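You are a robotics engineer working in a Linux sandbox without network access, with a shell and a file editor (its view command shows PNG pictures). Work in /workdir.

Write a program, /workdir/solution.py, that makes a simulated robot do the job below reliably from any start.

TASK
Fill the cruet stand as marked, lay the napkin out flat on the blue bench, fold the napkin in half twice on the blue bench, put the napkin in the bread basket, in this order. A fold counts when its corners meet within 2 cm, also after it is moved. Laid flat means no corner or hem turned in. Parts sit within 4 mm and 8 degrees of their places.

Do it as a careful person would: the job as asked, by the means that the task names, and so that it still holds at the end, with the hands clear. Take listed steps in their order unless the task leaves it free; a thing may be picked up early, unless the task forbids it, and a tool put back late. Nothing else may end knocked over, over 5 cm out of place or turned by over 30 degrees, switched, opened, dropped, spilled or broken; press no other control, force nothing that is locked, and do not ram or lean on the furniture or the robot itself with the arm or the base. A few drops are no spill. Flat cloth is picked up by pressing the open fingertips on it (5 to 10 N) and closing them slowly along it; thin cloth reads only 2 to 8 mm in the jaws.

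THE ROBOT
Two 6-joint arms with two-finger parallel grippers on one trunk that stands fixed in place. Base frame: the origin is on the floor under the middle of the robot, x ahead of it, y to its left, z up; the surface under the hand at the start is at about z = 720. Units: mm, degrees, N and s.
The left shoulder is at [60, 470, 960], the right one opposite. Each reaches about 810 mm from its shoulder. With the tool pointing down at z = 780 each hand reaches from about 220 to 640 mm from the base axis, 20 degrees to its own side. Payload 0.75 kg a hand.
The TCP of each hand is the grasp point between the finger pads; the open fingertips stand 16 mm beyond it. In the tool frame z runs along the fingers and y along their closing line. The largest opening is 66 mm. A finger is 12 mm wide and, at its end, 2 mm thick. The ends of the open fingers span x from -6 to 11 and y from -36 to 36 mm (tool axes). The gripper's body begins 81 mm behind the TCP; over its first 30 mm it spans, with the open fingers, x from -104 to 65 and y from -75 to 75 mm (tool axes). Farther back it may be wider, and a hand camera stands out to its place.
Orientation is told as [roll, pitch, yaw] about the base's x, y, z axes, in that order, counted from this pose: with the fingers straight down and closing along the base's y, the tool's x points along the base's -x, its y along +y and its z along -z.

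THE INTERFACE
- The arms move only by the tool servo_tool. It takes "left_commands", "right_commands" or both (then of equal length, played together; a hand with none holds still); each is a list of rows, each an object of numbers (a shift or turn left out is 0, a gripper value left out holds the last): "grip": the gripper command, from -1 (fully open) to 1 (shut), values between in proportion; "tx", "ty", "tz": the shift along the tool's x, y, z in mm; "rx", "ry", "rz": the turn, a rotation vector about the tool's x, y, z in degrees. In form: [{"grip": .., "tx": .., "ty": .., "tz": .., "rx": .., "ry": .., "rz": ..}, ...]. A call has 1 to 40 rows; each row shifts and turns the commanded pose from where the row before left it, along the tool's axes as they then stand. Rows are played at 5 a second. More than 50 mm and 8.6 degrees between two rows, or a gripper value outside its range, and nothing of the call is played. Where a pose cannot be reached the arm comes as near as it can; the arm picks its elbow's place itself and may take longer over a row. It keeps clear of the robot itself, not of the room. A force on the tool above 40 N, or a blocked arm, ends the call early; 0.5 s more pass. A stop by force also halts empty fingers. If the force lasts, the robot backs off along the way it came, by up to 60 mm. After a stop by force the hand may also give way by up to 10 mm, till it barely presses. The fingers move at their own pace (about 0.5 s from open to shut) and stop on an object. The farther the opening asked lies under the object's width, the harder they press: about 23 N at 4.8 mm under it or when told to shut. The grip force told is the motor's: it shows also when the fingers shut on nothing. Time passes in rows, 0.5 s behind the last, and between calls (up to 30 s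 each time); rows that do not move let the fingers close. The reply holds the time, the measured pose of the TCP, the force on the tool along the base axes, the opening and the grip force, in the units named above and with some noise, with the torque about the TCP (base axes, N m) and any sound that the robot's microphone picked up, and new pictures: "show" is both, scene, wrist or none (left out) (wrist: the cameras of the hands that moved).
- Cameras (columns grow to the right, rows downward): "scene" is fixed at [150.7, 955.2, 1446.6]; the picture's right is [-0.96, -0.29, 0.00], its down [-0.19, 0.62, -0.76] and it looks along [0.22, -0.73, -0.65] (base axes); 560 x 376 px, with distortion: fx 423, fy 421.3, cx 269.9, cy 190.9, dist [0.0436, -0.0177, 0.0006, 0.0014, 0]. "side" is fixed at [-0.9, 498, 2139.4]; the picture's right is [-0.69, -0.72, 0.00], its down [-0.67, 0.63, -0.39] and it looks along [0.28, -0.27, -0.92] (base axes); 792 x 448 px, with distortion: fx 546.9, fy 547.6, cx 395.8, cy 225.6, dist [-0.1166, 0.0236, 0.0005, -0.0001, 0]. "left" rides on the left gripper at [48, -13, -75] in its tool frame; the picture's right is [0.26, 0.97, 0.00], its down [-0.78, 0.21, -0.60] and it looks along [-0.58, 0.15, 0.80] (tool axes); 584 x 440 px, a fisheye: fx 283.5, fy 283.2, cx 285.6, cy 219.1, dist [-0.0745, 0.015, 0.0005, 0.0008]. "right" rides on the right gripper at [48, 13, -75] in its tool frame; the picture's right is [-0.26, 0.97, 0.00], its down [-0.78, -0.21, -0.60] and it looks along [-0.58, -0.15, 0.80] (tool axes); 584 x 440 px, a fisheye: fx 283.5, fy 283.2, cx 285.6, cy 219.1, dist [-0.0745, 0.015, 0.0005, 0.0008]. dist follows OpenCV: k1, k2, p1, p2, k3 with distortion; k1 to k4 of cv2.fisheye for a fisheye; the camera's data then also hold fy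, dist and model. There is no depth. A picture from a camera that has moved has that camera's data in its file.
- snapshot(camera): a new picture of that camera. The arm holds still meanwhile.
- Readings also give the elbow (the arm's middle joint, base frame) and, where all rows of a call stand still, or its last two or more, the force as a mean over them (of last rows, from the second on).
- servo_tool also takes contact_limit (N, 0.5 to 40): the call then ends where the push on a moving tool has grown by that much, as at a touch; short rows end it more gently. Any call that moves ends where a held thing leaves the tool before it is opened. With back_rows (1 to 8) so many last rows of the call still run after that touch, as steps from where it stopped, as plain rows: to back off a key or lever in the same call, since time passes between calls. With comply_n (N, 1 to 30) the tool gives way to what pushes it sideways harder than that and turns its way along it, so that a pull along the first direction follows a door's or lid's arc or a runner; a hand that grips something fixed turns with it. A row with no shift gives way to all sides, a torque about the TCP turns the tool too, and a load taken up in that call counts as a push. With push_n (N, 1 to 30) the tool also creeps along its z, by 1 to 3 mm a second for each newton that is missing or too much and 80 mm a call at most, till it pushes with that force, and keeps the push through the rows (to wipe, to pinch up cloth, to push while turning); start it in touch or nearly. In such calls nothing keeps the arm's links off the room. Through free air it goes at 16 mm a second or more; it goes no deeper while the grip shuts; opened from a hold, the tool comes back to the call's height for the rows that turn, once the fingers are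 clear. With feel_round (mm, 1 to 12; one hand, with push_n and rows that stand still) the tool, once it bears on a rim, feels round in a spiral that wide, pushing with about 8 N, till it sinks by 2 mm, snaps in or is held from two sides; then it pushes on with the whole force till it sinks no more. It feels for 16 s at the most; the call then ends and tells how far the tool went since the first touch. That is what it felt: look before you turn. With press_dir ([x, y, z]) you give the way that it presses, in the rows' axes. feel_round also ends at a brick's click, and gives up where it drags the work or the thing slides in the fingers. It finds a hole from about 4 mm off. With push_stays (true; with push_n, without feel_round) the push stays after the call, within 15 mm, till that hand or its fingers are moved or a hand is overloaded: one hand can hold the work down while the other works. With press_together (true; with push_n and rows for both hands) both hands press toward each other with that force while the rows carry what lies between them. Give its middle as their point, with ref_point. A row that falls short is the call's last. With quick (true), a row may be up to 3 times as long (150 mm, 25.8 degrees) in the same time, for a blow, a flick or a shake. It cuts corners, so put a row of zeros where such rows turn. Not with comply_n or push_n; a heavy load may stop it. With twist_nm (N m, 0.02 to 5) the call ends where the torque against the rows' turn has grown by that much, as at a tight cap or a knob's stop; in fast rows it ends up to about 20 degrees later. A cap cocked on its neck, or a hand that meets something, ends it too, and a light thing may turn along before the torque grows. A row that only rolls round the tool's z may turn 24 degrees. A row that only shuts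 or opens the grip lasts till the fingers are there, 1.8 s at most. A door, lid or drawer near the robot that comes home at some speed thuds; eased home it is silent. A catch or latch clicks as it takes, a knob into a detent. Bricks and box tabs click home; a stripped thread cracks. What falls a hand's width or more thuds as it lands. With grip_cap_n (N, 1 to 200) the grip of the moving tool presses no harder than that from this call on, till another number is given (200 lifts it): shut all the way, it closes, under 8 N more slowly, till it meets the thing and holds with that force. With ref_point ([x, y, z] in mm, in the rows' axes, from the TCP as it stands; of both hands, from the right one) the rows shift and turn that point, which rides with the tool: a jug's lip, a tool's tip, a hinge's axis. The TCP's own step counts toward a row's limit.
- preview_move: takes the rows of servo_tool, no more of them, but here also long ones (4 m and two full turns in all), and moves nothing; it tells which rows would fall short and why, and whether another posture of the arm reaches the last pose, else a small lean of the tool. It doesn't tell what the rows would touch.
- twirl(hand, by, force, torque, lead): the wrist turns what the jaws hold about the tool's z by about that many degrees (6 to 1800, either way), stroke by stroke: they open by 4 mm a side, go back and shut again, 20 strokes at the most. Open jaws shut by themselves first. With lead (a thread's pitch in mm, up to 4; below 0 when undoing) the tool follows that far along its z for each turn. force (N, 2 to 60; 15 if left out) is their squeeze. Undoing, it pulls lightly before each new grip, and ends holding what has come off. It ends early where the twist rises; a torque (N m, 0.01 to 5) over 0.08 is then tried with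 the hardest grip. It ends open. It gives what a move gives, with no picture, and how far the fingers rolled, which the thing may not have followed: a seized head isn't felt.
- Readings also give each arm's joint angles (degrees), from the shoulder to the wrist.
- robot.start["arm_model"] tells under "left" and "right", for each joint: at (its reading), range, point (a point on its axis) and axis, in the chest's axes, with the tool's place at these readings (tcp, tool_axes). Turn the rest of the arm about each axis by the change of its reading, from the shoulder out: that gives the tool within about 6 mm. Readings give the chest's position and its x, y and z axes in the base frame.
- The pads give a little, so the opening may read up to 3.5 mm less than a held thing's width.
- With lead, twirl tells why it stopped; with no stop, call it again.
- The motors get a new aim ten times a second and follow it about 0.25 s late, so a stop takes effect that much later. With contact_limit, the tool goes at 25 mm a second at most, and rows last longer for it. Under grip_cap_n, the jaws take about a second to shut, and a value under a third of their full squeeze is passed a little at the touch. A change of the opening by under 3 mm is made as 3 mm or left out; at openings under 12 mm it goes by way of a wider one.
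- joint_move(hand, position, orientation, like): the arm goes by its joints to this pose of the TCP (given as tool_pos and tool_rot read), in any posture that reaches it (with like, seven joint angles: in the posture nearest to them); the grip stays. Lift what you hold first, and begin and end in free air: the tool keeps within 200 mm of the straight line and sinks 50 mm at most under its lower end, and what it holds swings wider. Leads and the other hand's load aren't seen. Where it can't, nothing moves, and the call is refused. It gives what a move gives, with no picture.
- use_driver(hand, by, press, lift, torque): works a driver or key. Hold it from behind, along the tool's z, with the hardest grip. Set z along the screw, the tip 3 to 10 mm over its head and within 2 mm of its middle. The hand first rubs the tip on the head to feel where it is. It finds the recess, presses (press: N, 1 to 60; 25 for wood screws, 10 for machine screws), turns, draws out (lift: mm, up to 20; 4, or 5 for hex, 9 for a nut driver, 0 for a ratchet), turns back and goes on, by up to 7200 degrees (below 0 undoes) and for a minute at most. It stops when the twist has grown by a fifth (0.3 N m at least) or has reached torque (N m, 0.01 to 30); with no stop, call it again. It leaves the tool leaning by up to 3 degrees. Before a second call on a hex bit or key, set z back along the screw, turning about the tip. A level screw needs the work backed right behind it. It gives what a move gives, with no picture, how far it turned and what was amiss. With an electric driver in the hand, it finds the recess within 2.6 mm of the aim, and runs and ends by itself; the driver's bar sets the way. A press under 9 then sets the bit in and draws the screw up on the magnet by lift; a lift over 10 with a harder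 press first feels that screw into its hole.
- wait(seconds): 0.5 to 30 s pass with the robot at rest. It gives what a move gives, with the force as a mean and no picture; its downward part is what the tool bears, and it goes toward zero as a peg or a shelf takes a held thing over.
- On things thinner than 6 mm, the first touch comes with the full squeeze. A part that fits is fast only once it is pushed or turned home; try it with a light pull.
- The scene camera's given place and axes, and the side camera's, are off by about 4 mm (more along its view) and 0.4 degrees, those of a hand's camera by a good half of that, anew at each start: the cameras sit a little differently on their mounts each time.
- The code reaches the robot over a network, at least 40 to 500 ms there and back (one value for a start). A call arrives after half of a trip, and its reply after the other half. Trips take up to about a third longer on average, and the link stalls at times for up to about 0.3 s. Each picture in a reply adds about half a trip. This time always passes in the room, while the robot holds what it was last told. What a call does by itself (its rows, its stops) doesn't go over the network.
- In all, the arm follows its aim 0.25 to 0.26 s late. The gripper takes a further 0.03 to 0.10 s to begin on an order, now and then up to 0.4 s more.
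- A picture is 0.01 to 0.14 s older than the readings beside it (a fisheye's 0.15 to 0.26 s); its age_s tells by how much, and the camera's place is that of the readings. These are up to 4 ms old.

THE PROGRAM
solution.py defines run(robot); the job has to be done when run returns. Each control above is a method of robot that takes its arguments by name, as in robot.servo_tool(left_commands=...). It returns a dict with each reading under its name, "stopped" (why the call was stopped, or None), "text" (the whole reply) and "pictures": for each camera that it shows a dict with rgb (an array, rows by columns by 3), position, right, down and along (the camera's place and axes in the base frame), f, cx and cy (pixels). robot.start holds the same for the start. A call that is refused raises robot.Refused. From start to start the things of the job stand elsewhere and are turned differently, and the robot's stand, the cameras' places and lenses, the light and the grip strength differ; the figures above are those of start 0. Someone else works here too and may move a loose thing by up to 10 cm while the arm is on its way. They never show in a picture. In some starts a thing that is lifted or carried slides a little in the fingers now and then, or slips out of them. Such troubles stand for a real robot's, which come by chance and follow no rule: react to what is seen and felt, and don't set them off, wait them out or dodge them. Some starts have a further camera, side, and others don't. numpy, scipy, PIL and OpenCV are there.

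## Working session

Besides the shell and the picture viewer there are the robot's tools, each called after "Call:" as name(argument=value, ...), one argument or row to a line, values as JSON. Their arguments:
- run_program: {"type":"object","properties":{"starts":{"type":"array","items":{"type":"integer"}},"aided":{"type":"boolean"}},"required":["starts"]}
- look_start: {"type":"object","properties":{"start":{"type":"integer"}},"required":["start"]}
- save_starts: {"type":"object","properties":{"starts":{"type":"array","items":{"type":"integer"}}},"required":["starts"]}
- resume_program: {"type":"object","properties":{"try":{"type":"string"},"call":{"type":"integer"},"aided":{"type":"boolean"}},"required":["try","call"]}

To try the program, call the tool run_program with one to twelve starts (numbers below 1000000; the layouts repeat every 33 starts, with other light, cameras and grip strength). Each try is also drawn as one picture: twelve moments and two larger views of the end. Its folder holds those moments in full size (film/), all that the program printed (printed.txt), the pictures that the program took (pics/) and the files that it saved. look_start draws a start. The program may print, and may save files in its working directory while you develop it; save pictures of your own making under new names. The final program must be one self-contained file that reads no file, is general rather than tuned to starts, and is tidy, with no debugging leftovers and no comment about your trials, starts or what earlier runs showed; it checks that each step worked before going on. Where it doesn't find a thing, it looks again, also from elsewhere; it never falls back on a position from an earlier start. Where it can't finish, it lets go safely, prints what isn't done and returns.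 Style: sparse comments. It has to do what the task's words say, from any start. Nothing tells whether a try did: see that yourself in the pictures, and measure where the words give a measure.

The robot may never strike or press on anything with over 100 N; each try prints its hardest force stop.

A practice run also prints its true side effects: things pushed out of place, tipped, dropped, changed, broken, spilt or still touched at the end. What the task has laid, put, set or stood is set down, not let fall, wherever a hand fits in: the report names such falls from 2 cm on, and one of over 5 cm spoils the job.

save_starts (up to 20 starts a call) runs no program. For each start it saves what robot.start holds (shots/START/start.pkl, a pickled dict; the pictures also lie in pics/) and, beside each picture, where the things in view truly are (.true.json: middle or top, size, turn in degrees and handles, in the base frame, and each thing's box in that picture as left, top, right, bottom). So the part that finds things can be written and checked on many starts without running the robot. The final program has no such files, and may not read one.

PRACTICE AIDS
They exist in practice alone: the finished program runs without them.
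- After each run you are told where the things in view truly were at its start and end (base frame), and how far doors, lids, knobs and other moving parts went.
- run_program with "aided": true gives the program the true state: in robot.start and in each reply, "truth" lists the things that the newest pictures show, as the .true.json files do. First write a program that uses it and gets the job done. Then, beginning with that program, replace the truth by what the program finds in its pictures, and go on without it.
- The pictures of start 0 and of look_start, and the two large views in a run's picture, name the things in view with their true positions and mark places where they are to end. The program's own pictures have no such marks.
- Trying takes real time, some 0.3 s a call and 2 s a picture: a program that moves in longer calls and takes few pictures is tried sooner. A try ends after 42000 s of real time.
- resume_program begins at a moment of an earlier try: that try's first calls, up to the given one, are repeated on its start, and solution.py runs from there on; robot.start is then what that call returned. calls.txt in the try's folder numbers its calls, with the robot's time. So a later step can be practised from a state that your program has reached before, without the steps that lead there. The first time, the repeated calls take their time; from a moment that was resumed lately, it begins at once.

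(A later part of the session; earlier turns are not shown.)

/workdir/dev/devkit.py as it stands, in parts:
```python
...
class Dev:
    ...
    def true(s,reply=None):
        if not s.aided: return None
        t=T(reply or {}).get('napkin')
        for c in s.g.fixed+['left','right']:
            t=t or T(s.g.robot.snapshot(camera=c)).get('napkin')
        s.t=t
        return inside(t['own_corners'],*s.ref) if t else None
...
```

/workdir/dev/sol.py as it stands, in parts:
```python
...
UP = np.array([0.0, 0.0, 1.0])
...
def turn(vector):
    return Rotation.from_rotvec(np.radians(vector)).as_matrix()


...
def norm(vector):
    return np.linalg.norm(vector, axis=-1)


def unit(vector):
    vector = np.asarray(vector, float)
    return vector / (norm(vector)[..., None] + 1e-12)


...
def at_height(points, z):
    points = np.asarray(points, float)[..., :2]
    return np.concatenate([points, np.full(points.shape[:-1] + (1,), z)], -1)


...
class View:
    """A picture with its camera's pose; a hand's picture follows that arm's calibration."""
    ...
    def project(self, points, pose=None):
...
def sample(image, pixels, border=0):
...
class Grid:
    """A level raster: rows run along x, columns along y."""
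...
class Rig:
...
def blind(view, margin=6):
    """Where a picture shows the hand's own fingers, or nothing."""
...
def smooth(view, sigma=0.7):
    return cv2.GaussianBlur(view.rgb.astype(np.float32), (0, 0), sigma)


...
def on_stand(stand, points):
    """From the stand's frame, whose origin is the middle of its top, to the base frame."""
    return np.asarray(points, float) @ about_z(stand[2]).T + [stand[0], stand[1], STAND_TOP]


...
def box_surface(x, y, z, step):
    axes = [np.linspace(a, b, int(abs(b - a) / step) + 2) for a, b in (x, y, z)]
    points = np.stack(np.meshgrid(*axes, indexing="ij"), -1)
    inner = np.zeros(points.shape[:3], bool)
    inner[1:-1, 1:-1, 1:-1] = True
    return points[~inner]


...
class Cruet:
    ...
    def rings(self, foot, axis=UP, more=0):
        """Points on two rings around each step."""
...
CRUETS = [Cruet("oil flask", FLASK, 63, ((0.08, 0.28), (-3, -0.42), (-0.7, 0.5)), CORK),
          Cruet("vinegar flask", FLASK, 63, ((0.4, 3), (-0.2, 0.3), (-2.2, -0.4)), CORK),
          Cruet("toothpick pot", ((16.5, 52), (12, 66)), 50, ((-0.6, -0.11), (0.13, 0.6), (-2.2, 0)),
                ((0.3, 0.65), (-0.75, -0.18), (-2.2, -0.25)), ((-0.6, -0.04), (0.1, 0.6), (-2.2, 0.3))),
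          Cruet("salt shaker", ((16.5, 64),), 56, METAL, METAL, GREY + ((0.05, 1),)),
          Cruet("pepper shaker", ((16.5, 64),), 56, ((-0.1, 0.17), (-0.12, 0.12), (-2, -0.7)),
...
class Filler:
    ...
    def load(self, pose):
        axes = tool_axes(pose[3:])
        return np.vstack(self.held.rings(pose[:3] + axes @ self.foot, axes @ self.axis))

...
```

```bash
cd /workdir/dev; sed -n '1,112p' parts/40_things.py; cat parts/50_survey.py
```

```text
# ---------------------------------------------------------------- seeing the cruets, the ledge and the basket

# Colours are ranges of log(red / green), log(blue / green) and log(green), counted from the bench's colour.
BLUE = ((-0.09, 0.09), (-0.07, 0.1), (-0.9, 0.5))
WOOD = ((0.24, 0.62), (-0.95, -0.28), (-0.7, 0.5))
CORK = ((0.26, 0.45), (-0.62, -0.33), (-0.15, 0.5))
METAL = ((0.12, 0.28), (-0.26, -0.09), (-0.45, 0.6))
GREY = ((0.11, 0.37), (-0.36, -0.08))
FLASK = ((24.5, 72), (20.5, 82), (15.5, 90), (11.5, 126))


class Cruet:
    """steps: radii and the heights they reach to; wall: how high its outside is a plain cylinder.

    body and top are its colours; lit is the body's colour where that faces upward.
    """

    def __init__(self, name, steps, wall, body, top, lit=None):
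        self.name, self.steps, self.wall, self.body, self.top, self.lit = name, steps, wall, body, top, lit or body
        self.radius, self.height = steps[0][0], steps[-1][1]
        self.taper = [(64, 25), (93, 10)] if self.height > 100 else [(57, 17), (64, 12), (70, 4)]
        self.well = np.r_[WELLS[name][:2], 0]

    def radii(self, heights):
        return np.interp(heights, *zip(*[(0, self.radius)] + self.taper))

    def rings(self, foot, axis=UP, more=0):
        """Points on two rings around each step."""
        across = unit(np.cross(axis, [0.6, 0.0, -0.8]))
        ring = circle(12) @ [across, np.cross(axis, across), axis]
        bottoms = [0] + [top for _, top in self.steps]
        return np.array([np.vstack([foot + (radius + more) * ring + z * axis for z in (bottom - more, top + more)])
                         for (radius, top), bottom in zip(self.steps, bottoms)])


CRUETS = [Cruet("oil flask", FLASK, 63, ((0.08, 0.28), (-3, -0.42), (-0.7, 0.5)), CORK),
          Cruet("vinegar flask", FLASK, 63, ((0.4, 3), (-0.2, 0.3), (-2.2, -0.4)), CORK),
          Cruet("toothpick pot", ((16.5, 52), (12, 66)), 50, ((-0.6, -0.11), (0.13, 0.6), (-2.2, 0)),
                ((0.3, 0.65), (-0.75, -0.18), (-2.2, -0.25)), ((-0.6, -0.04), (0.1, 0.6), (-2.2, 0.3))),
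          Cruet("salt shaker", ((16.5, 64),), 56, METAL, METAL, GREY + ((0.05, 1),)),
          Cruet("pepper shaker", ((16.5, 64),), 56, ((-0.1, 0.17), (-0.12, 0.12), (-2, -0.7)),
                METAL, GREY + ((-2, -0.3),))]


def tones(view):
    if not hasattr(view, "tones"):
        logs = np.log(smooth(view, 0.6) + 12)
        pixels = view.project(at_height(Grid((220, -500), (700, 700), 10).points, BENCH_Z))
        values = sample(logs, pixels)[sample(blind(view), pixels, 1) == 0]
        blue = values[(values[:, 2] - values[:, 0] > 0.2) & (values[:, 1] > 4)]
        red, green, blue = np.moveaxis(logs - (np.median(blue, 0) if len(blue) else [4.95, 5.1, 5.25]), -1, 0)
        view.tones = np.stack([red - green, blue - green, green], -1).astype(np.float16)
    return view.tones


def likeness(view, colour):
    low, high = np.float32(colour).T
    values = tones(view).astype(np.float32)
    return np.clip(0.5 + np.minimum(values - low, high - values) / np.float32([0.06, 0.08, 0.25]), 0, 1).min(-1)


def upright_scores(cruet, views, feet):
    """How well the colours in the pictures agree with the cruet standing at each of these places."""
    radius, total, count = cruet.radius, 0, 0
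    for view in views:
        near = unit(at_height(view.position - feet, 0))
        side = np.cross(UP, near)
        body = [feet + radius * (0.8 * near + a * side) + z * cruet.wall * UP for z in (0.15, 0.7) for a in (-0.6, 0.6)]
        around = [feet + (radius + 7) * way + z * UP for way, z in ((side, 25), (-side, 25), (near, 0))]
        top = [feet + 5 * way + (cruet.height - 1) * UP for way in (side, -side)]
        pixels = view.project(np.array(body + around + top))
        shown = sample(blind(view), pixels, 1).max(0) == 0
        own, cap = sample(likeness(view, cruet.body), pixels[:7]), sample(likeness(view, cruet.top), pixels[7:])
        weight = shown * np.minimum(1, (450 / norm(view.position - feet)) ** 2)
        total += weight * (own[:4].mean(0) - own[4:].mean(0)) * (0.3 + 0.7 * cap.mean(0))
        count += weight
    return total / (count + 0.1 * np.sqrt(len(views)))


def spot(cruet, views, room, low, high, step=5.0):
    """Where the cruet stands on the bench, or None."""
    feet = at_height(Grid(low, high, step).points, BENCH_Z)
    scores = upright_scores(cruet, views, feet)
    scores *= ((room.before_ledge(feet) > cruet.radius - 8) & (feet[..., 0] > room.front)
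               & (from_block(feet, room.stand, STAND_HALF, STAND_TOP) > cruet.radius - 8))
    scores[norm(feet - room.doubtful.get(cruet, 0)) < 40] *= 0.5
    best, found = 0.06, None
    for _ in range(3):
        cell = np.unravel_index(np.argmax(scores), scores.shape)
        if scores[cell] > 0.1:
            near = sorted(views, key=lambda view: norm(view.position - feet[cell]))[:7]
            foot, share = fit_cruet(cruet, near, feet[cell])
            if share > 0.5 and scores[cell] * share ** 2 > best:
                best, found = scores[cell] * share ** 2, foot
        scores[norm(feet - feet[cell]) < 30] = 0
    return found


def confirm(cruet, view, room, known):
    """Where the cruet stands, if its colours or its outline show near its known place."""
    found = spot(cruet, [view], room, known[:2] - 12, known[:2] + 13, 3)
    if found is None:
        foot, share = fit_cruet(cruet, [view], known)
        return foot if share > 0.75 and norm(foot - known) < 7 else None
    return found


def fit_cruet(cruet, views, foot, reaches=(6, 4, 3, 2)):
    """Fits an upright cruet's place and seeming radius to its outline; also tells what share of that was found."""
    images, masks = [smooth(view, 0.6) for view in views], [blind(view, 3) for view in views]


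# ---------------------------------------------------------------- looking around

def camera_on_tool(arm):
    """The hand camera's place, and the middle of its free field of view, in the tool frame."""
    return np.array([48.0, -13.0 * arm.side, -75.0]), unit([-0.2, 0.05 * arm.side, 0.98])


def viewpoint(arm, target, yaw, slant, distance):
    """The pose from which the hand's camera sees the target along a ray that leans toward yaw."""
    place, ray = camera_on_tool(arm)
    angles = np.array([0.0, 11.5 - slant, yaw])
    return np.r_[np.asarray(target) - tool_axes(angles) @ (place + distance * ray), angles]


def aimed(arm, wrist, target, roll):
    """The pose with the wrist at this point and the camera on the target, rolled about its line of sight."""
    place, axes = camera_on_tool(arm)[0] + [0, 0, arm.hand], TOOL_DOWN
    for _ in range(8):
        line = unit(target - wrist - axes @ place)
        yaw = heading((target - wrist)[:2])
        level = about_z(yaw) @ about_y(11.5 - np.degrees(np.arctan2(line[:2] @ toward(yaw), -line[2])))
        axes = turn(roll * line) @ level @ TOOL_DOWN
    return np.r_[wrist + arm.hand * axes[:, 2], tool_angles(axes)]


def in_reach(arm, poses, spare=8):
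    return all(arm.posture(pose)[1] > spare for pose in np.atleast_2d(poses))


class Survey:
    """Finds the things and calibrates the arms on the stand."""

    def __init__(self, rig):
        self.rig, self.calibration = rig, Calibration(rig.arms)
        self.room = Room(self.calibration)

    def parking(self, arm):
        return np.array([380, arm.side * 520, 1080, 0, 0, 0.0])

    def go(self, arm, pose, width=None, floor=930):
        """To a pose by a way that leads over everything on the bench."""
        route = [pose]
        if arm.goal[2] < floor - 5:
            route.insert(0, within_reach(arm, raised(arm.goal, floor - arm.goal[2]), 3))
        if pose[2] < floor - 5:
            route.insert(-1, within_reach(arm, raised(pose, floor - pose[2]), 3))
        self.rig.travel({arm: route}, 220, width and {arm: grip_for(width)})

    def park(self, arm):
        self.go(arm, self.parking(arm))

    def see(self, arm, pose):
        self.go(arm, pose, 66, 910)
        return self.rig.look(arm)

    def see_stand(self, view, around=None):
        around = self.room.stand if around is None else around
        sighting = sight_stand(view, around, self.room.hidden(view, stand=around))
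        if sighting:
            self.calibration.add(sighting)
        return sighting

    def find_stand(self, around=None):
        left, around = self.rig.left, self.room.stand if around is None else around
        places = [(320, 330), (320, 130), (320, 530), (500, 330), (500, 130), (500, 530)]
        for x, y in ([] if around is None else [np.maximum(around[:2], (300, 0))]) + places:
            view = self.see(left, within_reach(left, viewpoint(left, [x, y, STAND_TOP], 0, 11.5 + (x - 320) / 12, 400)))
            if self.see_stand(view, around):
                return view
        raise Unfinished("the cruet stand was not found")

    def calibrate(self, arm, poses, wanted):
        """Sees the stand in several postures."""
        views, seen = [], 0
        for pose in poses:
            if seen < wanted and in_reach(arm, pose, 8):
                views.append(self.see(arm, pose))
                seen += self.see_stand(views[-1]) is not None
        if seen < 4:
            raise Unfinished("the %s hand could not see the cruet stand" % arm.name)
        return views

    def middle(self):
        return on_stand(self.calibration.stand, np.zeros(3))

    def near_poses(self, arm):
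        for yaw, slant, distance in [(80, 30, 300), (140, 15, 280), (20, 0, 270), (-60, 35, 320), (-120, 25, 300),
                                     (-170, 35, 380), (-90, 5, 270), (-30, 20, 300), (40, 20, 300)]:
            options = [viewpoint(arm, self.middle(), yaw, slant + more, distance + farther)
                       for farther in range(0, 301, 30) for more in (0, 8, 16, 24, -10)]
            yield from [pose for pose in options if in_reach(arm, pose, 15) and pose[2] > 915 and pose[0] > 215][:1]

    def far_poses(self, arm):
        for azimuth, radius, z, roll in [(62, 540, 1130, 0), (68, 560, 1080, 40), (52, 560, 1090, 30),
                                         (45, 550, 1080, -25), (55, 500, 1170, -45), (66, 560, 1070, -30),
                                         (66, 500, 1200, 20), (56, 570, 1060, 0), (60, 530, 1140, 45)]:
            wrist = np.r_[arm.shoulder[:2] + radius * toward(azimuth), z]
            yield aimed(arm, wrist, self.middle(), roll)

    def overview(self, arm, target):
        line = target[:2] - arm.shoulder[:2]
        radius = np.clip(norm(line) - 200, 220, 510)
        wrist = arm.shoulder + np.r_[radius * unit(line), min(330, np.sqrt(580 ** 2 - radius ** 2))]
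        aim = arm.shoulder[:2] + max(norm(line) - 50, radius + 30) * unit(line)
        return aimed(arm, wrist, at_height(aim, BENCH_Z), 0)

    def sweep(self, shift=0):
        """Pictures of the bench around the stand."""
        left, views = self.rig.left, []
        for x, across, yaw in [(400, 160, 30), (560, 130, 0), (620, -130, -15), (450, -170, -45)]:
            target = [x - shift / 2, self.room.stand[1] + across + np.sign(across) * shift, BENCH_Z]
            pose = viewpoint(left, target, yaw + shift / 4, 28, 400)
            views.append(self.see(left, within_reach(left, np.r_[max(pose[0], 290), pose[1:]])))
        return views

    def see_basket(self):
        right, room = self.rig.right, self.room
        views = []
        for target in ([] if room.basket is None else [room.basket[:2]]) + [
                np.array([x, room.stand[1] + across]) for x, across in ((380, -580), (420, -440), (360, -720))]:
            views.append(self.see(right, self.overview(right, target)))
            found = find_basket(views[-2:], target)
            if found is not None:
                room.basket = found
                return views
        raise Unfinished("the bread basket was not found")

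    def begin(self):
        """Calibrates both arms and finds the stand, the ledge and the basket; returns the left hand's pictures."""
        (left, right), room = self.rig.arms, self.room
        self.park(right)
        views = [self.find_stand()]
        views += self.calibrate(left, self.near_poses(left), 7)
        for _ in range(3):
            places = len(self.calibration.places)
            self.park(left)
            self.calibrate(right, self.far_poses(right), 6)
            self.park(right)
            views.append(self.find_stand())
            if len(self.calibration.places) == places:
                break
            self.calibration.forget(right)
        views = [view.update() for view in views]
        for shift in (0, 80):
            views += self.sweep(shift)
            room.ledge = room.ledge or find_ledge(views[-4:] + self.see_basket())
            if room.ledge:
                self.park(right)
                return views
        raise Unfinished("the end of the bench was not found")


def within_reach(arm, pose, spare=10):
    """The pose, drawn toward the shoulder as far as needed."""
    inward = np.r_[unit(arm.shoulder[:2] - pose[:2]), np.zeros(4)]
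    for back in range(0, 300, 10):
        if in_reach(arm, pose + back * inward, spare):
            return pose + back * inward
    return pose
```

```bash
cd /workdir/dev; python3 - <<'EOF'
import cv2,glob,numpy as np
d='/workdir/runs/148_start66/pics/'; P=sorted(glob.glob(d+'*.png'),key=lambda p:int(p.split('/')[-1].split('_')[0])); print(len(P),[p.split('/')[-1] for p in P[:24]])
ims=[cv2.resize(cv2.imread(p),(438,330)) for p in P[:12]]
cv2.imwrite('o.png',np.vstack([np.hstack(ims[k:k+4]) for k in (0,4,8)]))
EOF
```

```text
845 ['000_scene.png', '000_left.png', '000_right.png', '000_side.png', '005_left.png', '008_left.png', '012_left.png', '016_left.png', '020_left.png', '023_left.png', '027_left.png', '030_left.png', '035_right.png', '039_right.png', '043_right.png', '047_right.png', '050_right.png', '054_right.png', '059_left.png', '063_left.png', '066_left.png', '070_left.png', '073_left.png', '077_right.png']
```

View /workdir/dev/o.png

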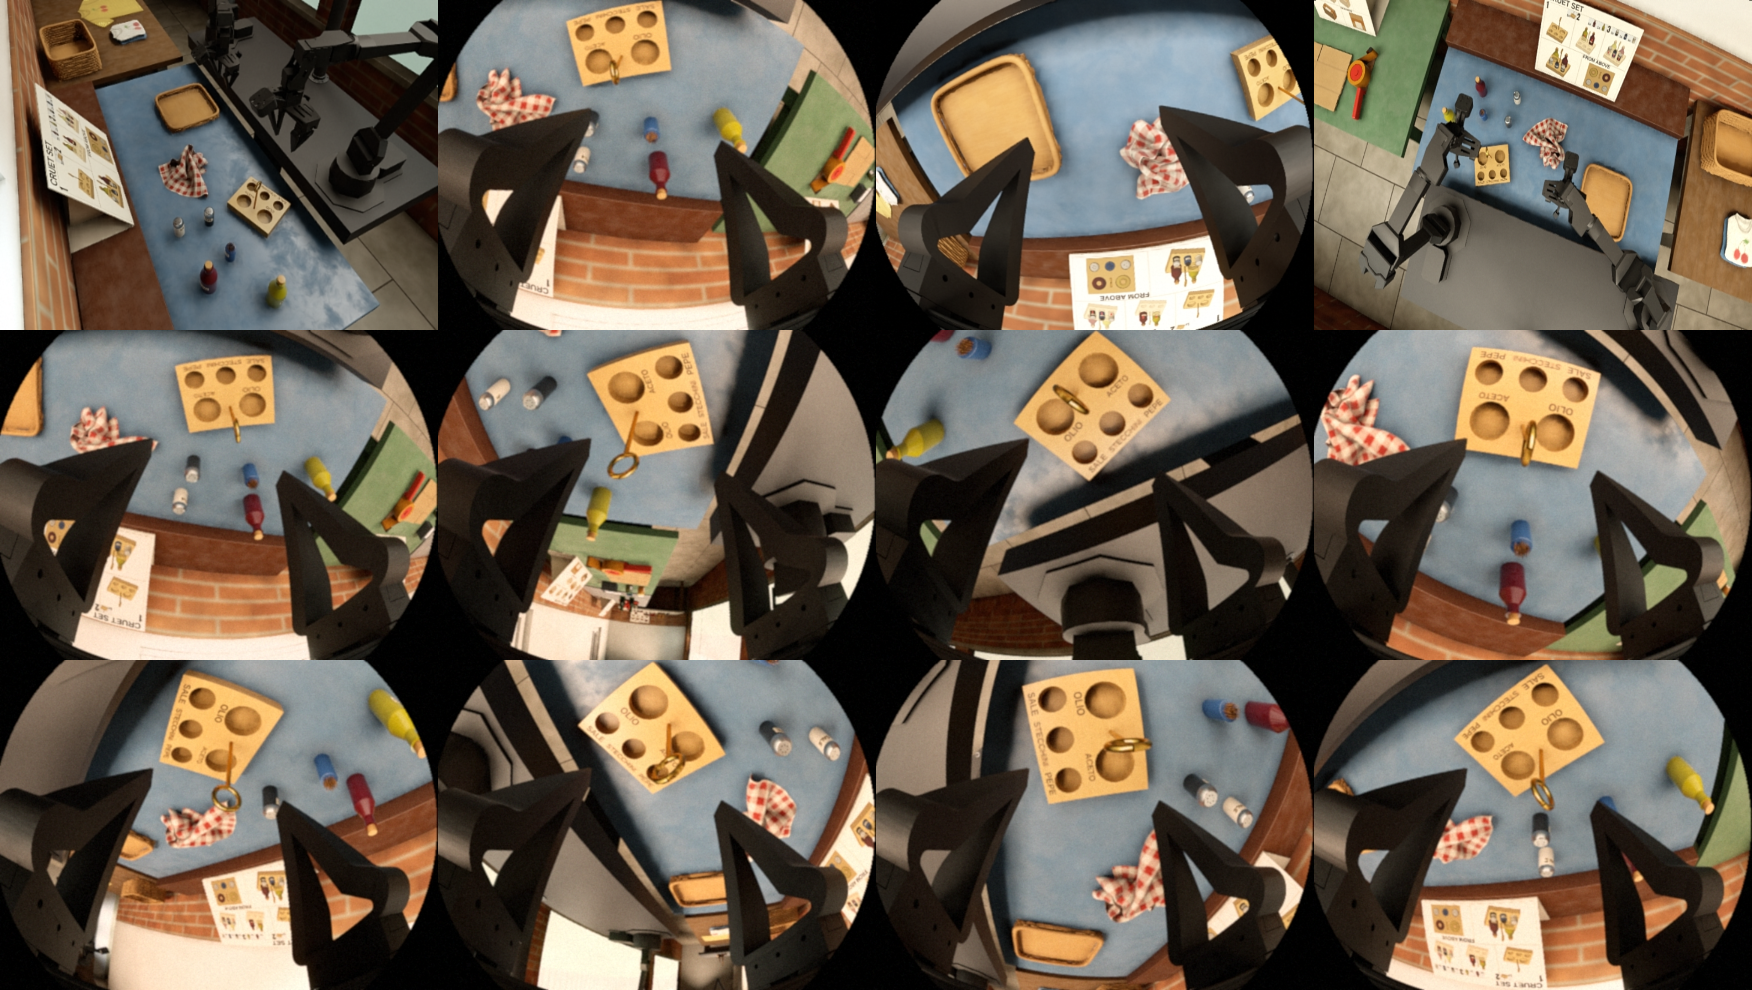

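```bash
cd /workdir/dev; cat ../runs/148_start66/pics/016_left.json; echo; sed -n '110,160p' parts/40_things.py; grep -n -A42 "^class View" parts/10_base.py; sed -n '15,84p' parts/55_fill.py; ls ../shots | tr '\n' ' '
```

```text
{"position": [332.2, 349.9, 1024.4], "right": [-0.5826, 0.8115, 0.0463], "down": [0.7727, 0.5352, 0.3412], "along": [0.2522, 0.2345, -0.9389], "f": 283.5, "cx": 285.6, "cy": 219.1, "fy": 283.2, "dist": [-0.0745, 0.015, 0.0005, 0.0008], "model": "fisheye", "age_s": 0.211}
def fit_cruet(cruet, views, foot, reaches=(6, 4, 3, 2)):
    """Fits an upright cruet's place and seeming radius to its outline; also tells what share of that was found."""
    images, masks = [smooth(view, 0.6) for view in views], [blind(view, 3) for view in views]
    heights = np.linspace(3, cruet.wall - 12, 14)
    fit, share = np.zeros(3), 0
    shifted = lambda points, normals, x: points + np.r_[x[:2], 0] + x[2] * normals
    for reach in reaches:
        edges, shown = [], 0
        for view, image, mask in zip(views, images, masks):
            eye = (view.position - foot - fit)[:2]
            graze = np.degrees(np.arccos(min(cruet.radius / norm(eye), 0.9)))
            ways = np.r_[[-graze] * 14, [graze] * 14, np.linspace(-graze, graze, 16)]
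            normals = at_height(toward(heading(eye) + ways).T, 0)
            points = foot + cruet.radius * normals + np.r_[heights, heights, np.zeros(16)][:, None] * UP
            wall = (np.arange(len(ways)) < 28)[:, None]
            pixels, across = edge_normals(view, shifted(points, normals, fit),
                                          np.where(wall, UP, np.cross(UP, normals)),
                                          np.where(wall, normals, normals - UP))
            found, step = nearest_edges(image, pixels, across, reach, norm)
            free = sample(mask, pixels, 1) == 0
            good, shown = free & (step > 4), shown + free.sum()
            edges.append((view, points[good], normals[good], found[good], across[good]))
        if sum(len(edge[1]) for edge in edges) < 12:
            return foot, 0

        def misfit(x):
            return np.concatenate([np.sum((view.project(shifted(points, normals, x)) - found) * across, 1)
                                   for view, points, normals, found, across in edges] + [x / [6, 6, 2]])

        result = least_squares(misfit, fit, loss="cauchy", f_scale=reach / 4, max_nfev=12)
        fit, share = result.x, (np.abs(result.fun[:-3]) < max(1, reach / 2)).sum() / max(shown, 24)
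    return foot + np.r_[fit[:2], 0], share


def pose_scores(cruet, colour, views, feet, axes):
    """For any feet and axes: whether the pictures show the colour on the body and not around it, and a cap."""
    heights = np.linspace(4, cruet.height - 18, 5)
    levels, total, count = list(zip(heights, cruet.radii(heights))), 0, 0
    for view in views:
        eye = unit(view.position - feet)
        side, slant = unit(np.cross(axes, eye)), np.abs(np.sum(eye * axes, -1, keepdims=True))
        near, ahead = np.cross(side, axes), np.cross(eye, side)
        at = lambda z, radius, a: feet + z * axes + radius * (a * side + np.sqrt(1 - a * a) * near)
        body = [at(z, radius, a) for z, radius in levels for a in (-0.75, 0, 0.75)]
        around = [at(z, radius + 4, a) for z, radius in levels[::2] for a in (-1, 1)]
        around += [feet - (cruet.radius * slant + 4) * ahead + a * side for a in (-8, 0, 8)]
        cap = [at(cruet.height - z, 10, a) for z in (4, 9) for a in (-0.5, 0.5)]
        pixels = view.project(np.array(body + around + cap + [feet + cruet.height * axes + (10 * slant + 8) * ahead]))
        own, tone = sample(likeness(view, colour), pixels[:24]), sample(tones(view).astype(np.float32), pixels)
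        unlike = lambda other, scale: np.minimum(norm((tone[24:28] - other) / scale), 1)
        capped = np.minimum(unlike(np.median(tone[:15], 0), [0.2, 0.25, 0.5]), unlike(tone[28], [0.2, 0.25, 1.5]))
90:class View:
91-    """A picture with its camera's pose; a hand's picture follows that arm's calibration."""
92-
93-    def __init__(self, picture, arm=None):
94-        self.rgb = np.asarray(picture["rgb"])
95-        self.focal = np.array([picture["f"], picture.get("fy", picture["f"])], float)
96-        self.middle = np.array([picture["cx"], picture["cy"]], float)
97-        self.dist = np.array(picture.get("dist", np.zeros(5)), float)
98-        self.fisheye = picture.get("model") == "fisheye"
99-        axes = np.array([picture["right"], picture["down"], picture["along"]], float).T
100-        self.told = np.array(picture["position"], float), Rotation.from_matrix(axes).as_matrix()
101-        self.arm = arm
102-        self.position, self.axes = self.told
103-        if arm:
104-            self.joints, self.width = arm.joints.copy(), arm.width
105-            self.told_tool = arm.forward(self.joints)
106-            self.update()
107-
108-    def pose_with(self, errors):
109-        p0, r0 = self.told_tool
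110-        p1, r1 = self.arm.frame(self.joints, errors)
111-        return (p1 + r1 @ (r0.T @ (self.told[0] - p0) + errors[6:9]),
112-                r1 @ turn(errors[9:12]) @ r0.T @ self.told[1])
113-
114-    def update(self):
115-        if self.arm:
116-            self.position, self.axes = self.pose_with(self.arm.errors)
117-            self.tool = self.arm.frame(self.joints)
118-        return self
119-
120-    def project(self, points, pose=None):
121-        position, axes = pose or (self.position, self.axes)
122-        local = (np.asarray(points, float) - position) @ axes
123-        xy, z, k = local[..., :2], local[..., 2:], self.dist
124-        if self.fisheye:
125-            radius = norm(xy)[..., None] + 1e-9
126-            angle = np.minimum(np.arctan2(radius, z), 1.6)
127-            s = angle ** 2
128-            flat = xy / radius * angle * (1 + s * (k[0] + s * (k[1] + s * (k[2] + s * k[3]))))
129-        else:
130-            xy = np.clip(xy / np.maximum(z, 1), -1.6, 1.6)
131-            s = np.sum(xy ** 2, -1, keepdims=True)
132-            flat = (xy * (1 + s * (k[0] + s * (k[1] + s * k[4])))
    def search(self, views):
        room = self.room
        for shift in (None, 80, 0, 160):
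            if shift is not None:
                views = [self.survey.find_stand()] + self.survey.sweep(shift) + self.survey.sweep(-60)
            for cruet in CRUETS:
                if cruet not in room.feet() and views:
                    self.locate(cruet, views, (170, room.stand[1] - 470), (800, room.stand[1] + 470), shift is not None)
            if len(room.feet()) == len(CRUETS):
                return

    def locate(self, cruet, views, low, high, may_lie=True):
        room = self.room
        room.forget(cruet)
        foot, upright = spot(cruet, views, room, low, high), 0
        if foot is not None:
            room.loose[cruet], upright = foot, pose_scores(cruet, cruet.body, views, foot, UP)
        if may_lie:
            foot, axis, score = spot_lying(cruet, views, room, low, high)
            print("locate", cruet.name, len(views), "upright %.2f lying %.2f" % (upright, score), foot, round(heading(axis)))  # dev
            if score > max(0.35, upright):
                room.loose[cruet], room.lying[cruet] = foot, axis

    def load(self, pose):
        axes = tool_axes(pose[3:])
        return np.vstack(self.held.rings(pose[:3] + axes @ self.foot, axes @ self.axis))

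    def clear(self, poses, width, margin):
        return all(in_reach(self.arm, pose, 2) and self.room.clearance(self.arm, pose, width) > margin
                   and (not self.held or self.room.gap(self.load(pose)).min() > margin) for pose in poses)

    def glide(self, goal, width=None, speed=170):
        """Up, across and down, as low as the things on the way allow."""
        arm = self.arm
        for level in range(int(max(arm.goal[2], goal[2])), 1040, 20) or [max(arm.goal[2], goal[2])]:
            ends = [within_reach(arm, raised(pose, max(0, level - pose[2])), 3) for pose in (arm.goal, goal)]
            steps = int(max(norm(ends[1][:3] - ends[0][:3]) / 25, norm(ends[1][3:] - ends[0][3:]) / 10)) + 2
            if self.clear(np.linspace(*ends, steps), max(arm.width, width or 0), 16):
                break
        self.go(ends[:1], 120)
        self.go([ends[1], goal], speed, width)

    def go(self, route, speed, width=None, **options):
        stopped = self.rig.move({self.arm: route}, speed, width and {self.arm: grip_for(width)}, **options)
        if self.held and self.arm.width < 2 * self.held.radius - 8:
            self.held = None
            for cruet in CRUETS:
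                self.room.forget(cruet)
            raise Mishap("a cruet slipped out of the hand")
        if stopped:
            raise Mishap("the left arm was stopped on its way: " + stopped)

    def best_turn(self, pose, pivot, width, rises, without=(), enough=7):
        """The pose turned about the upright so that it has the most room, and that room."""
        arm, best = self.arm, (-99, pose)
        radial = heading(pose[:2] - arm.shoulder[:2])
        for yaw in sorted(range(-160, 161, 10), key=abs):
            turned = np.r_[(pose[:3] - pivot) @ about_z(radial + yaw - pose[5]).T + pivot, pose[3:5], radial + yaw]
            if best[0] < enough and in_reach(arm, [turned, raised(turned, 70)], 5):
                room = 99
                for rise in rises:
                    if room > best[0]:
                        room = min(room, self.room.clearance(arm, raised(turned, rise), width, without))
                best = max(best, (room, turned), key=lambda entry: entry[0])
        return best

    def grasp_at(self, cruet, foot, pitch):
        return self.best_turn(np.r_[foot + (cruet.wall - 1) * UP, 0, pitch, 0], foot, opening(cruet), (0, 25, 55))

    def release_at(self, cruet, pose, foot):
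0 1 10 11 12 13 14 15 16 17 18 19 2 20 21 22 23 24 25 26 27 28 29 3 30 31 32 33 34 35 36 37 38 39 4 5 6 7 8 9 
```

Call:
save_starts(
  starts=[66,1001,1002,1003,1004,1005,1006,1007,1008,1009,1010,1011,1012,1013,1014,1015,1016,1017,1018,1019],
)

```text
shots/66: start.pkl, pics/000_scene.true.json, pics/000_right.true.json, pics/000_left.true.json, pics/000_side.true.json
shots/1001: start.pkl, pics/000_scene.true.json, pics/000_right.true.json, pics/000_left.true.json, pics/000_side.true.json
shots/1002: start.pkl, pics/000_scene.true.json, pics/000_right.true.json, pics/000_left.true.json, pics/000_side.true.json
shots/1003: start.pkl, pics/000_scene.true.json, pics/000_right.true.json, pics/000_left.true.json, pics/000_side.true.json
shots/1004: start.pkl, pics/000_scene.true.json, pics/000_right.true.json, pics/000_left.true.json, pics/000_side.true.json
shots/1005: start.pkl, pics/000_scene.true.json, pics/000_right.true.json, pics/000_left.true.json, pics/000_side.true.json
shots/1006: start.pkl, pics/000_scene.true.json, pics/000_right.true.json, pics/000_left.true.json, pics/000_side.true.json
shots/1007: start.pkl, pics/000_scene.true.json, pics/000_right.true.json, pics/000_left.true.json, pics/000_side.true.json
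shots/1008: start.pkl, pics/000_scene.true.json, pics/000_right.true.json, pics/000_left.true.json, pics/000_side.true.json
shots/1009: start.pkl, pics/000_scene.true.json, pics/000_right.true.json, pics/000_left.true.json, pics/000_side.true.json
shots/1010: start.pkl, pics/000_scene.true.json, pics/000_right.true.json, pics/000_left.true.json, pics/000_side.true.json
shots/1011: start.pkl, pics/000_scene.true.json, pics/000_right.true.json, pics/000_left.true.json, pics/000_side.true.json
shots/1012: start.pkl, pics/000_scene.true.json, pics/000_right.true.json, pics/000_left.true.json, pics/000_side.true.json
shots/1013: start.pkl, pics/000_scene.true.json, pics/000_right.true.json, pics/000_left.true.json, pics/000_side.true.json
shots/1014: start.pkl, pics/000_scene.true.json, pics/000_right.true.json, pics/000_left.true.json, pics/000_side.true.json
shots/1015: start.pkl, pics/000_scene.true.json, pics/000_right.true.json, pics/000_left.true.json, pics/000_side.true.json
shots/1016: start.pkl, pics/000_scene.true.json, pics/000_right.true.json, pics/000_left.true.json, pics/000_side.true.json
shots/1017: start.pkl, pics/000_scene.true.json, pics/000_right.true.json, pics/000_left.true.json, pics/000_side.true.json
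shots/1018: start.pkl, pics/000_scene.true.json, pics/000_right.true.json, pics/000_left.true.json, pics/000_side.true.json
shots/1019: start.pkl, pics/000_scene.true.json, pics/000_right.true.json, pics/000_left.true.json, pics/000_side.true.json
```

```bash
cd /workdir/dev; python3 -c "
import json;d=json.load(open('/workdir/shots/66/pics/000_left.true.json'));print(str(d)[:900])"; grep -n -A22 "^def sight_stand" parts/20_stand.py; grep -n "^def \|^class \|    def " parts/20_stand.py; ls -d ../runs/*/ | wc -l; for d in ../runs/*/; do [ -f $d/pics/073_left.png -o -f $d/pics/070_left.png -o -f $d/pics/071_left.png -o -f $d/pics/072_left.png ] && echo -n "$(basename $d) "; done
```

```text
{'time_s': 0.0, 'things': [{'name': 'cruet stand', 'centre': [321.0, 360.0, 798.0], 'size': [170.0, 140.0, 156.0], 'yaw': -67.0, 'tilt': 0, 'foot_top_z': [720.0, 876.0], 'box': [152, 1, 312, 122]}, {'name': 'oil flask', 'centre': [431.0, 619.0, 783.0], 'size': [50.0, 50.0, 126.0], 'yaw': -153.0, 'tilt': 0, 'foot_top_z': [720.0, 846.0], 'box': [365, 142, 412, 204]}, {'name': 'vinegar flask', 'centre': [584.0, 506.0, 783.0], 'size': [50.0, 50.0, 126.0], 'yaw': 114.0, 'tilt': 0, 'foot_top_z': [720.0, 846.0], 'box': [280, 201, 311, 266]}, {'name': 'salt shaker', 'centre': [604.0, 321.0, 752.0], 'size': [34.0, 34.0, 64.0], 'yaw': -137.0, 'tilt': 0, 'foot_top_z': [720.0, 784.0], 'box': [179, 196, 204, 231]}, {'name': 'pepper shaker', 'centre': [499.0, 333.0, 752.0], 'size': [34.0, 34.0, 64.0], 'yaw': 139.0, 'tilt': 0, 'foot_top_z': [720.0, 784.0], 'box': [195, 146, 217, 183]}, {'name': 'toothp
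190:def sight_stand(view, around=None, hidden=None):
191-    """Looks for the stand near where it was, then anywhere."""
192-    for guesses in ([lambda: [around], lambda: stand_guesses(view, around, hidden)] if around is not None else []) + [
193-            lambda: stand_guesses(view, None, hidden)]:
194-        sightings = [sighting for sighting in (Sighting(view, guess, hidden) for guess in guesses()) if sighting.sure()]
195-        if sightings:
196-            return max(sightings, key=lambda sighting: sighting.count)
197-    return None
198-
199-
200-class Calibration:
201-    """Fits the arms' joint zeros and camera mounts, and the stand's place, to all sightings of the stand."""
202-
203-    PRIOR = np.array([2, 1, 1, 4, 3, 4, 1.8, 1.8, 1.8, 0.25, 0.25, 0.25, 8, 8, 3])
204-
205-    def __init__(self, arms):
206-        self.arms, self.sightings, self.places = arms, [], []
207-
208-    @property
209-    def stand(self):
210-        return self.places[-1] if self.places else None
211-
212-    def add(self, sighting):
5:def finger_outline(width, sign):
12:def paint_hull(mask, view, points):
17:def blind(view, margin=6):
35:def edge_normals(view, points, tangents, outward, pose=None):
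43:def nearest_edges(image, pixels, normals, reach, strength):
54:def smooth(view, sigma=0.7):
58:def circle(count):
75:def stand_edges():
92:def on_stand(stand, points):
97:def stand_pattern(yaw, step):
108:def stand_guesses(view, around=None, hidden=None):
134:class Sighting:
137:    def __init__(self, view, stand, hidden=None, reaches=(8, 6, 4, 3, 2, 2)):
149:        def pose(x):
160:            def misfit(x):
174:    def sure(self, count=55):
177:    def stand(self):
183:    def misfit(self, errors, stand):
190:def sight_stand(view, around=None, hidden=None):
200:class Calibration:
205:    def __init__(self, arms):
209:    def stand(self):
212:    def add(self, sighting):
229:    def forget(self, arm):
233:    def solve(self):
234
120_start34 120_start36 120_start37 120_start40 120_start43 120_start45 135_start35 135_start38 135_start41 135_start44 135_start46 135_start60 136_start47 136_start48 136_start49 136_start50 136_start51 136_start52 137_start53 137_start54 137_start55 137_start56 137_start57 137_start58 147_start59 147_start61 147_start62 147_start63 147_start64 147_start65 148_start66 148_start67 148_start68 148_start69 
```

```bash
cd /workdir/dev; cat > k36.py <<'EOF'
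from devkit import *
import json
class Fake:
    def __init__(s,st): s.start=st
rows={}
for d in sorted(glob.glob('/workdir/shots/*'),key=lambda d:int(d.split('/')[-1])):
    st=pickle.load(open(d+'/start.pkl','rb')); g=Rig(Fake(st)); v=View(st['pictures']['left'],g.left)
    Tr={t['name']:t for t in json.load(open(d+'/pics/000_left.true.json'))['things']}
    cs=[(c,at_height(Tr[c.name]['centre'][:2],720),np.array(Tr[c.name]['box'],float)) for c in CRUETS if c.name in Tr]
    def mis(x):
        out=[x[3:]/8]
        for c,f,b in cs:
            p=v.project(np.vstack(c.rings(f)),(v.position+x[3:],turn(x[:3])@v.axes)); out.append(np.r_[p.min(0),p.max(0)]-b)
        return np.concatenate(out)
    if len(cs)<2: continue
    x=least_squares(mis,np.zeros(6),loss='soft_l1').x; v.position,v.axes=v.position+x[3:],turn(x[:3])@v.axes
    rgb=smooth(v,.6); bl=blind(v); r={}
    def col(P):
        px=v.project(np.array(P)); ok=sample(bl,px,1)==0
        return np.median(sample(rgb,px)[ok],0) if ok.mean()>.9 or ok.sum()>20 else None
    px=v.project(at_height(Grid((220,-500),(700,700),10).points,720)); val=sample(rgb,px)[sample(bl,px,1)==0]; L=np.log(val+12); r['bench']=np.median(val[(L[:,2]-L[:,0]>.2)&(L[:,1]>4)],0)
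    if 'cruet stand' in Tr: t=Tr['cruet stand']; r['wood']=col(on_stand(np.r_[t['centre'][:2],t['yaw']],box_surface((-75,75),(-60,60),(0,0),10)))
    for c,f,b in cs:
        near=unit(at_height(v.position-f,0)); side=np.cross(UP,near)
        r[c.name[:3]]=col([f+c.radius*(.8*near+a*side)+z*c.wall*UP for z in(.15,.4,.7) for a in(-.6,0,.6)]) if norm((v.position-f)[:2])>130 else None
        r[c.name[:3]+'T']=col([f+5*w+(c.height-1)*UP for w in(side,-side,near,-near)])
    rows[int(d.split('/')[-1])]=dict(col=r,view=v,feet={c.name:f for c,f,b in cs})
    v.arm=copy.copy(v.arm)
pickle.dump(rows,open('k36.pkl','wb'))
EOF
time python3 k36.py; cat > k37.py <<'EOF'
from devkit import *
R=pickle.load(open('k36.pkl','rb'))
def tone(c,b): r,g,bl=np.log(c+12)-np.log(b+12); return r-g,bl-g,g
K=['wood','oil','vin','too','tooT','sal','salT','pep','oilT']
print('      bench       ',''.join('%-14s'%k for k in K))
for n,r in sorted(R.items(),key=lambda e:tone(e[1]['col']['wood'],e[1]['col']['bench'])[1] if e[1]['col'].get('wood') is not None else 0):
    c=r['col']; print('%4d'%n,'%3d %3d %3d |'%tuple(c['bench']),''.join(('%3d%4d%5d |'%tuple(100*np.array(tone(c[k],c['bench'])))) if c.get(k) is not None else ' '*13+'|' for k in K))
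EOF
python3 k37.py
```

```text
Traceback (most recent call last):
  File "/workdir/dev/k36.py", line 9, in <module>
    cs=[(c,at_height(Tr[c.name]['centre'][:2],720),np.array(Tr[c.name]['box'],float)) for c in CRUETS if c.name in Tr]
                                                            ~~~~~~~~~~^^^^^^^
KeyError: 'box'

real	0m0.596s
user	0m0.595s
sys	0m0.056s
Traceback (most recent call last):
  File "/workdir/dev/k37.py", line 2, in <module>
    R=pickle.load(open('k36.pkl','rb'))
                  ~~~~^^^^^^^^^^^^^^^^
FileNotFoundError: [Errno 2] No such file or directory: 'k36.pkl'
```

```bash
cd /workdir/dev; sed -i "s/for c in CRUETS if c.name in Tr\]/for c in CRUETS if 'box' in Tr.get(c.name,())]/" k36.py; python3 k36.py; python3 k37.py
```

```text
      bench        wood          oil           vin           too           tooT          sal           salT          pep           oilT          
  66  78  99 128 |  47 -75   52 |             | 95 -13  -89 |-13   0   -6 | 57 -67  -13 |             |             |             |             |
1014  89 103 115 |  38 -57   31 | 24-125    9 |             |-27  21  -31 | 56 -48  -59 | 21 -23   36 | 22 -22  -11 |  2 -11  -98 | 42 -53   35 |
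  28  99 116 131 |  36 -56   21 |             |             |             | 33 -10  -83 |             | 21 -20  -10 |             |             |
1005 101 127 152 |  39 -56   17 | 22-136  -16 | 96  10 -150 |             |             | 20 -20   25 | 22 -16    0 | -2   2  -89 | 40 -52   25 |
  26 112 141 166 |  39 -54   18 |             |             |             |             | 18 -14   10 | 24 -14 -130 |  1   2 -119 | 38 -48   31 |
  10 111 140 163 |  39 -54   25 |             | 56   4  -89 |             |             | 20 -17   23 | 20 -15   -5 |  8  -3 -125 |             |
   7 110 138 158 |  35 -53   22 | 19 -62   -2 | 60   9 -108 |             |             |             |             |             | 40 -51   13 |
1017 108 136 161 |  38 -52    9 | 19 -52   -7 |             | -4  11  -25 | 45 -22  -98 | 19 -18    9 | 20 -15   53 | -1   0  -94 | 40 -53   20 |
  20 122 145 160 |  34 -52   16 | 21 -47  -27 |             | -7  21  -46 | 43 -37  -79 | 21 -18   26 | 30 -26    9 |  7  -1 -122 | 36 -55   25 |
  31 112 136 156 |  33 -52   20 |             | 83  12 -131 | -8   8  -32 | 42 -31  -83 | 21 -20   22 | 14 -10   21 |  3   1  -88 |             |
  33 117 141 162 |  33 -52   18 | 19 -89  -19 | 76  10 -121 |-24  23  -42 | 52 -47  -79 |             |             |             | 34 -49   21 |
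1019 109 130 143 |  34 -52   22 | 19 -94  -11 |             |-24  23  -49 | 44 -24  -85 |             |             | 15 -15  -14 |             |
   8 132 154 173 |  32 -52   18 | 10 -44  -16 | 28   3  -66 |-27  26  -61 | 49 -38  -82 | 18 -18   21 | 18 -17   -3 |             |             |
  38 112 139 157 |  36 -52   14 | 24-129   -9 |             |             |             |             |             |  6   1 -127 | 38 -51   19 |
1001 115 149 178 |  37 -51   18 |             |             |-22  28  -66 | 42 -26  -81 |             |             |  0   0 -105 | 40 -52   24 |
  30 119 145 169 |  35 -51   27 | 13 -89   -6 |             |             |             |             | 23 -18   -2 | -2   4  -58 | 40 -52   19 |
1012 110 137 158 |  36 -51   17 | 23-111   -9 | 40   9  -85 |             |             | 22 -20   23 | 21 -13   11 |  3   0 -113 | 36 -42   27 |
  39 100 123 144 |  38 -51   19 | 20 -76    1 |             | -1  11  -34 | 36  -4  -85 | 23 -21   25 | 21 -13   36 |             | 41 -55   20 |
  36 121 159 191 |  40 -51   19 |             | 94  17 -140 |-30  27  -60 | 44 -31  -49 |             | 23 -16   -5 | -5   0  -97 |             |
1009 121 147 176 |  35 -51   20 | 19 -65   -1 | 53  13 -103 |             |             | 21 -19   27 | 24 -19   15 |  2   1  -82 | 37 -50   23 |
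  27  98 122 135 |  34 -51   23 | 22 -69   -5 |             |-17   5  -38 | 49 -43  -85 |             | 18 -10   49 | -3   0 -107 | 41 -54    8 |
  18 119 139 156 |  32 -51   22 |             | 65   8 -100 |             | 45 -25  -81 | 17 -16    7 | 21 -17  -24 |             | 37 -47   14 |
  25 101 131 163 |  37 -51   29 | 20 -64   -3 |             |             |             | 21 -16   10 | 25 -19  -15 |             | 43 -56   21 |
  19 108 132 149 |  35 -51   16 | 21 -77  -10 | 68  12 -124 |             |             | 21 -18   26 | 24 -19   -7 |  2  -5 -104 | 38 -53   14 |
1018 109 145 179 |  38 -50   18 |             |             |             | 37   2 -117 | 21 -16   21 | 23 -18  -33 |             |             |
   9 103 124 143 |  33 -50   23 | 15 -74  -14 |             |             | 50 -42  -74 |             | 21 -17    2 | -1   3  -67 | 37 -54   23 |
1016 137 162 184 |  30 -50   19 | 19 -54  -29 | 55   9  -89 |-24  29  -69 | 56 -65  -92 |             |             |  4  -5 -104 | 26 -28   23 |
  34 116 142 167 |  34 -50   25 | 17 -43    0 |             |-24  21  -52 | 53 -40  -95 |             |             |             | 39 -55   25 |
  24 117 133 149 |  32 -49   34 | 24-114   15 |             |-20  23  -32 | 45 -49  -46 | 21 -19   36 | 17 -14    4 |  3  -7  -84 | 34 -51   37 |
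1011 119 139 150 |  33 -49   24 |             | 49   4  -71 |-19  20  -32 | 46 -35  -57 | 20 -17   17 | 18 -14   -6 |  8  -7  -89 |             |
1002 111 140 168 |  37 -49   18 |             | 70  13 -106 |  8  -2  -22 | 17  13  -61 |             |             |             | 30 -31   14 |
  15 137 169 196 |  34 -49    8 | 20-124   -1 | 88  13 -129 |-25  25  -55 | 33 -19  -55 | 19 -16   21 | 21 -17   12 |  2   0  -98 | 33 -43   16 |
  22 118 141 154 |  34 -48   15 | 22-108   -2 | 39   6  -73 |             |             | 20 -18   20 | 24 -22  -27 |  3  -6 -114 | 33 -46   27 |
  29 120 152 182 |  36 -48   18 | 20 -72  -16 |             |-24  22  -42 | 52 -42  -83 |             |             |             |             |
   2 147 173 199 |  32 -47    6 | 19 -78   -4 | 68  10  -93 |-18  24  -51 | 51 -58  -74 |             |             |             | 30 -45   19 |
  11 118 152 187 |  34 -47   25 |             |             |-15  19  -56 | 52 -50  -90 |             |             |  0   3  -98 | 37 -50   23 |
  17 130 156 178 |  34 -47   20 | 20 -85  -10 | 72  11 -121 |-26  24  -50 | 45 -34  -76 |             |             |             | 40 -51    7 |
1015 115 141 169 |  36 -47    7 | 19 -88   -5 | 31   8  -61 |-17  21  -47 | 43 -32  -75 | 20 -17   13 | 17 -11   -3 |             | 37 -47   18 |
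  35 125 149 171 |  32 -46   12 | 19 -75   -6 | 70   7 -105 |-21  25  -54 | 51 -55  -59 |             |             |             | 33 -49   18 |
  12 126 157 181 |  33 -46   17 | 15 -53  -42 | 67   8 -101 |-11  16  -67 | 35  -9  -80 | 21 -18   19 | 21 -17   15 | -2   3  -63 | 33 -41   21 |
  21 106 130 157 |  34 -46   23 |             | 30   5  -49 |-10  16  -26 | 47 -26  -71 | 19 -14    0 | 21 -16   -3 |  3   1 -105 |             |
  32 147 178 209 |  28 -46   19 | 21-113  -13 | 71  13 -111 |-18  17  -26 | 46 -38  -72 | 44 -17  -50 | 15 -12   24 | -1   5 -103 | 30 -44   19 |
   3 139 174 203 |  31 -45   16 |             | 85  13 -129 |-27  19  -50 | 43 -36  -64 |             | 19 -15   -2 |  0   2  -91 |             |
   0 137 174 211 |  33 -45   13 | 17 -85  -19 | 84  15 -120 |-32  26  -48 | 40 -26  -55 | 20 -18   24 | 21 -16    8 |  2   1  -79 |             |
  14 157 180 199 |  26 -44   13 |             | 64   9 -104 |-26  24  -53 | 45 -39  -76 | 16 -16   18 | 13 -10   16 |  2   2  -72 |             |
1013 121 142 166 |  34 -44   15 |             |             |-11  28 -147 | 29 -15  -48 |             | 22 -16   20 |  1   5  -78 | 38 -51   22 |
  37 139 171 202 |  32 -43    0 | 16 -54  -13 |             |-24  25  -57 | 36 -13  -73 | 16 -13   21 | 21 -16   10 |             | 25 -35   24 |
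1010 119 142 155 |  29 -42   23 | 15 -41  -42 |             |  2   9  -25 | 53 -47  -73 | 20 -17   21 | 21 -14    7 |  8  -2  -99 | 32 -48   20 |
   6 126 161 192 |  32 -42   14 | 14 -48   -2 | 53   7  -82 | 10  10  -36 | 43  -9  -84 | 20 -17   27 | 21 -16   14 |  4   2  -52 | 35 -50   21 |
1006 118 146 167 |  32 -42   20 |             |             |             | 43  -8 -102 | 20 -14   20 | 19 -11  -21 |             |             |
1008 142 179 208 |  28 -40   18 | 18 -90   -9 | 48   9  -80 |             | 35 -14  -77 | 17 -14    1 | 20 -17  -10 | 13 -10  -92 | 30 -41   14 |
  16 142 180 213 |  29 -39   24 | 18 -43    0 |             |-26  25  -54 | 41 -10 -118 |             |             |             | 36 -47   15 |
   4 146 178 206 |  32 -39    7 | 15 -74  -20 |             |-29  24  -70 | 22  -6  -78 | 19 -15   23 | 15 -12   19 |  1   0  -47 | 28 -45   23 |
  23 154 177 200 |  27 -37   18 |             |             |-27  16 -125 | 32  -6  -87 |             | 16 -13   29 |  0   3  -66 | 21 -39   26 |
1004 100 126 143 |  27 -35 -133 |             |             |             |             |             |             |             |             |
   1 116 142 162 |              |             | 52   5  -77 |             | 38  -8  -87 | 21 -20   22 | 27 -24  -49 | -2   2  -86 | 38 -57   28 |
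   5 132 161 186 |              |             | -1   0   -5 |             |             |             |             |             |             |
  13 156 184 209 |              | 17 -61   -2 |             |-16   3  -32 | 44 -31  -81 |             | 19 -14  -18 | 18 -11  -94 | 34 -49    5 |
1003 108 138 156 |              | 21 -65   -1 |             |             | 51 -37 -118 | 23 -18    0 | 22 -17    2 | 17   3  -96 | 38 -53   24 |
1007 106 131 154 |              | 22 -78  -10 |             |             | 43  -9 -122 | 20 -18   21 | 22 -19   17 |             | 44 -58    9 |
```

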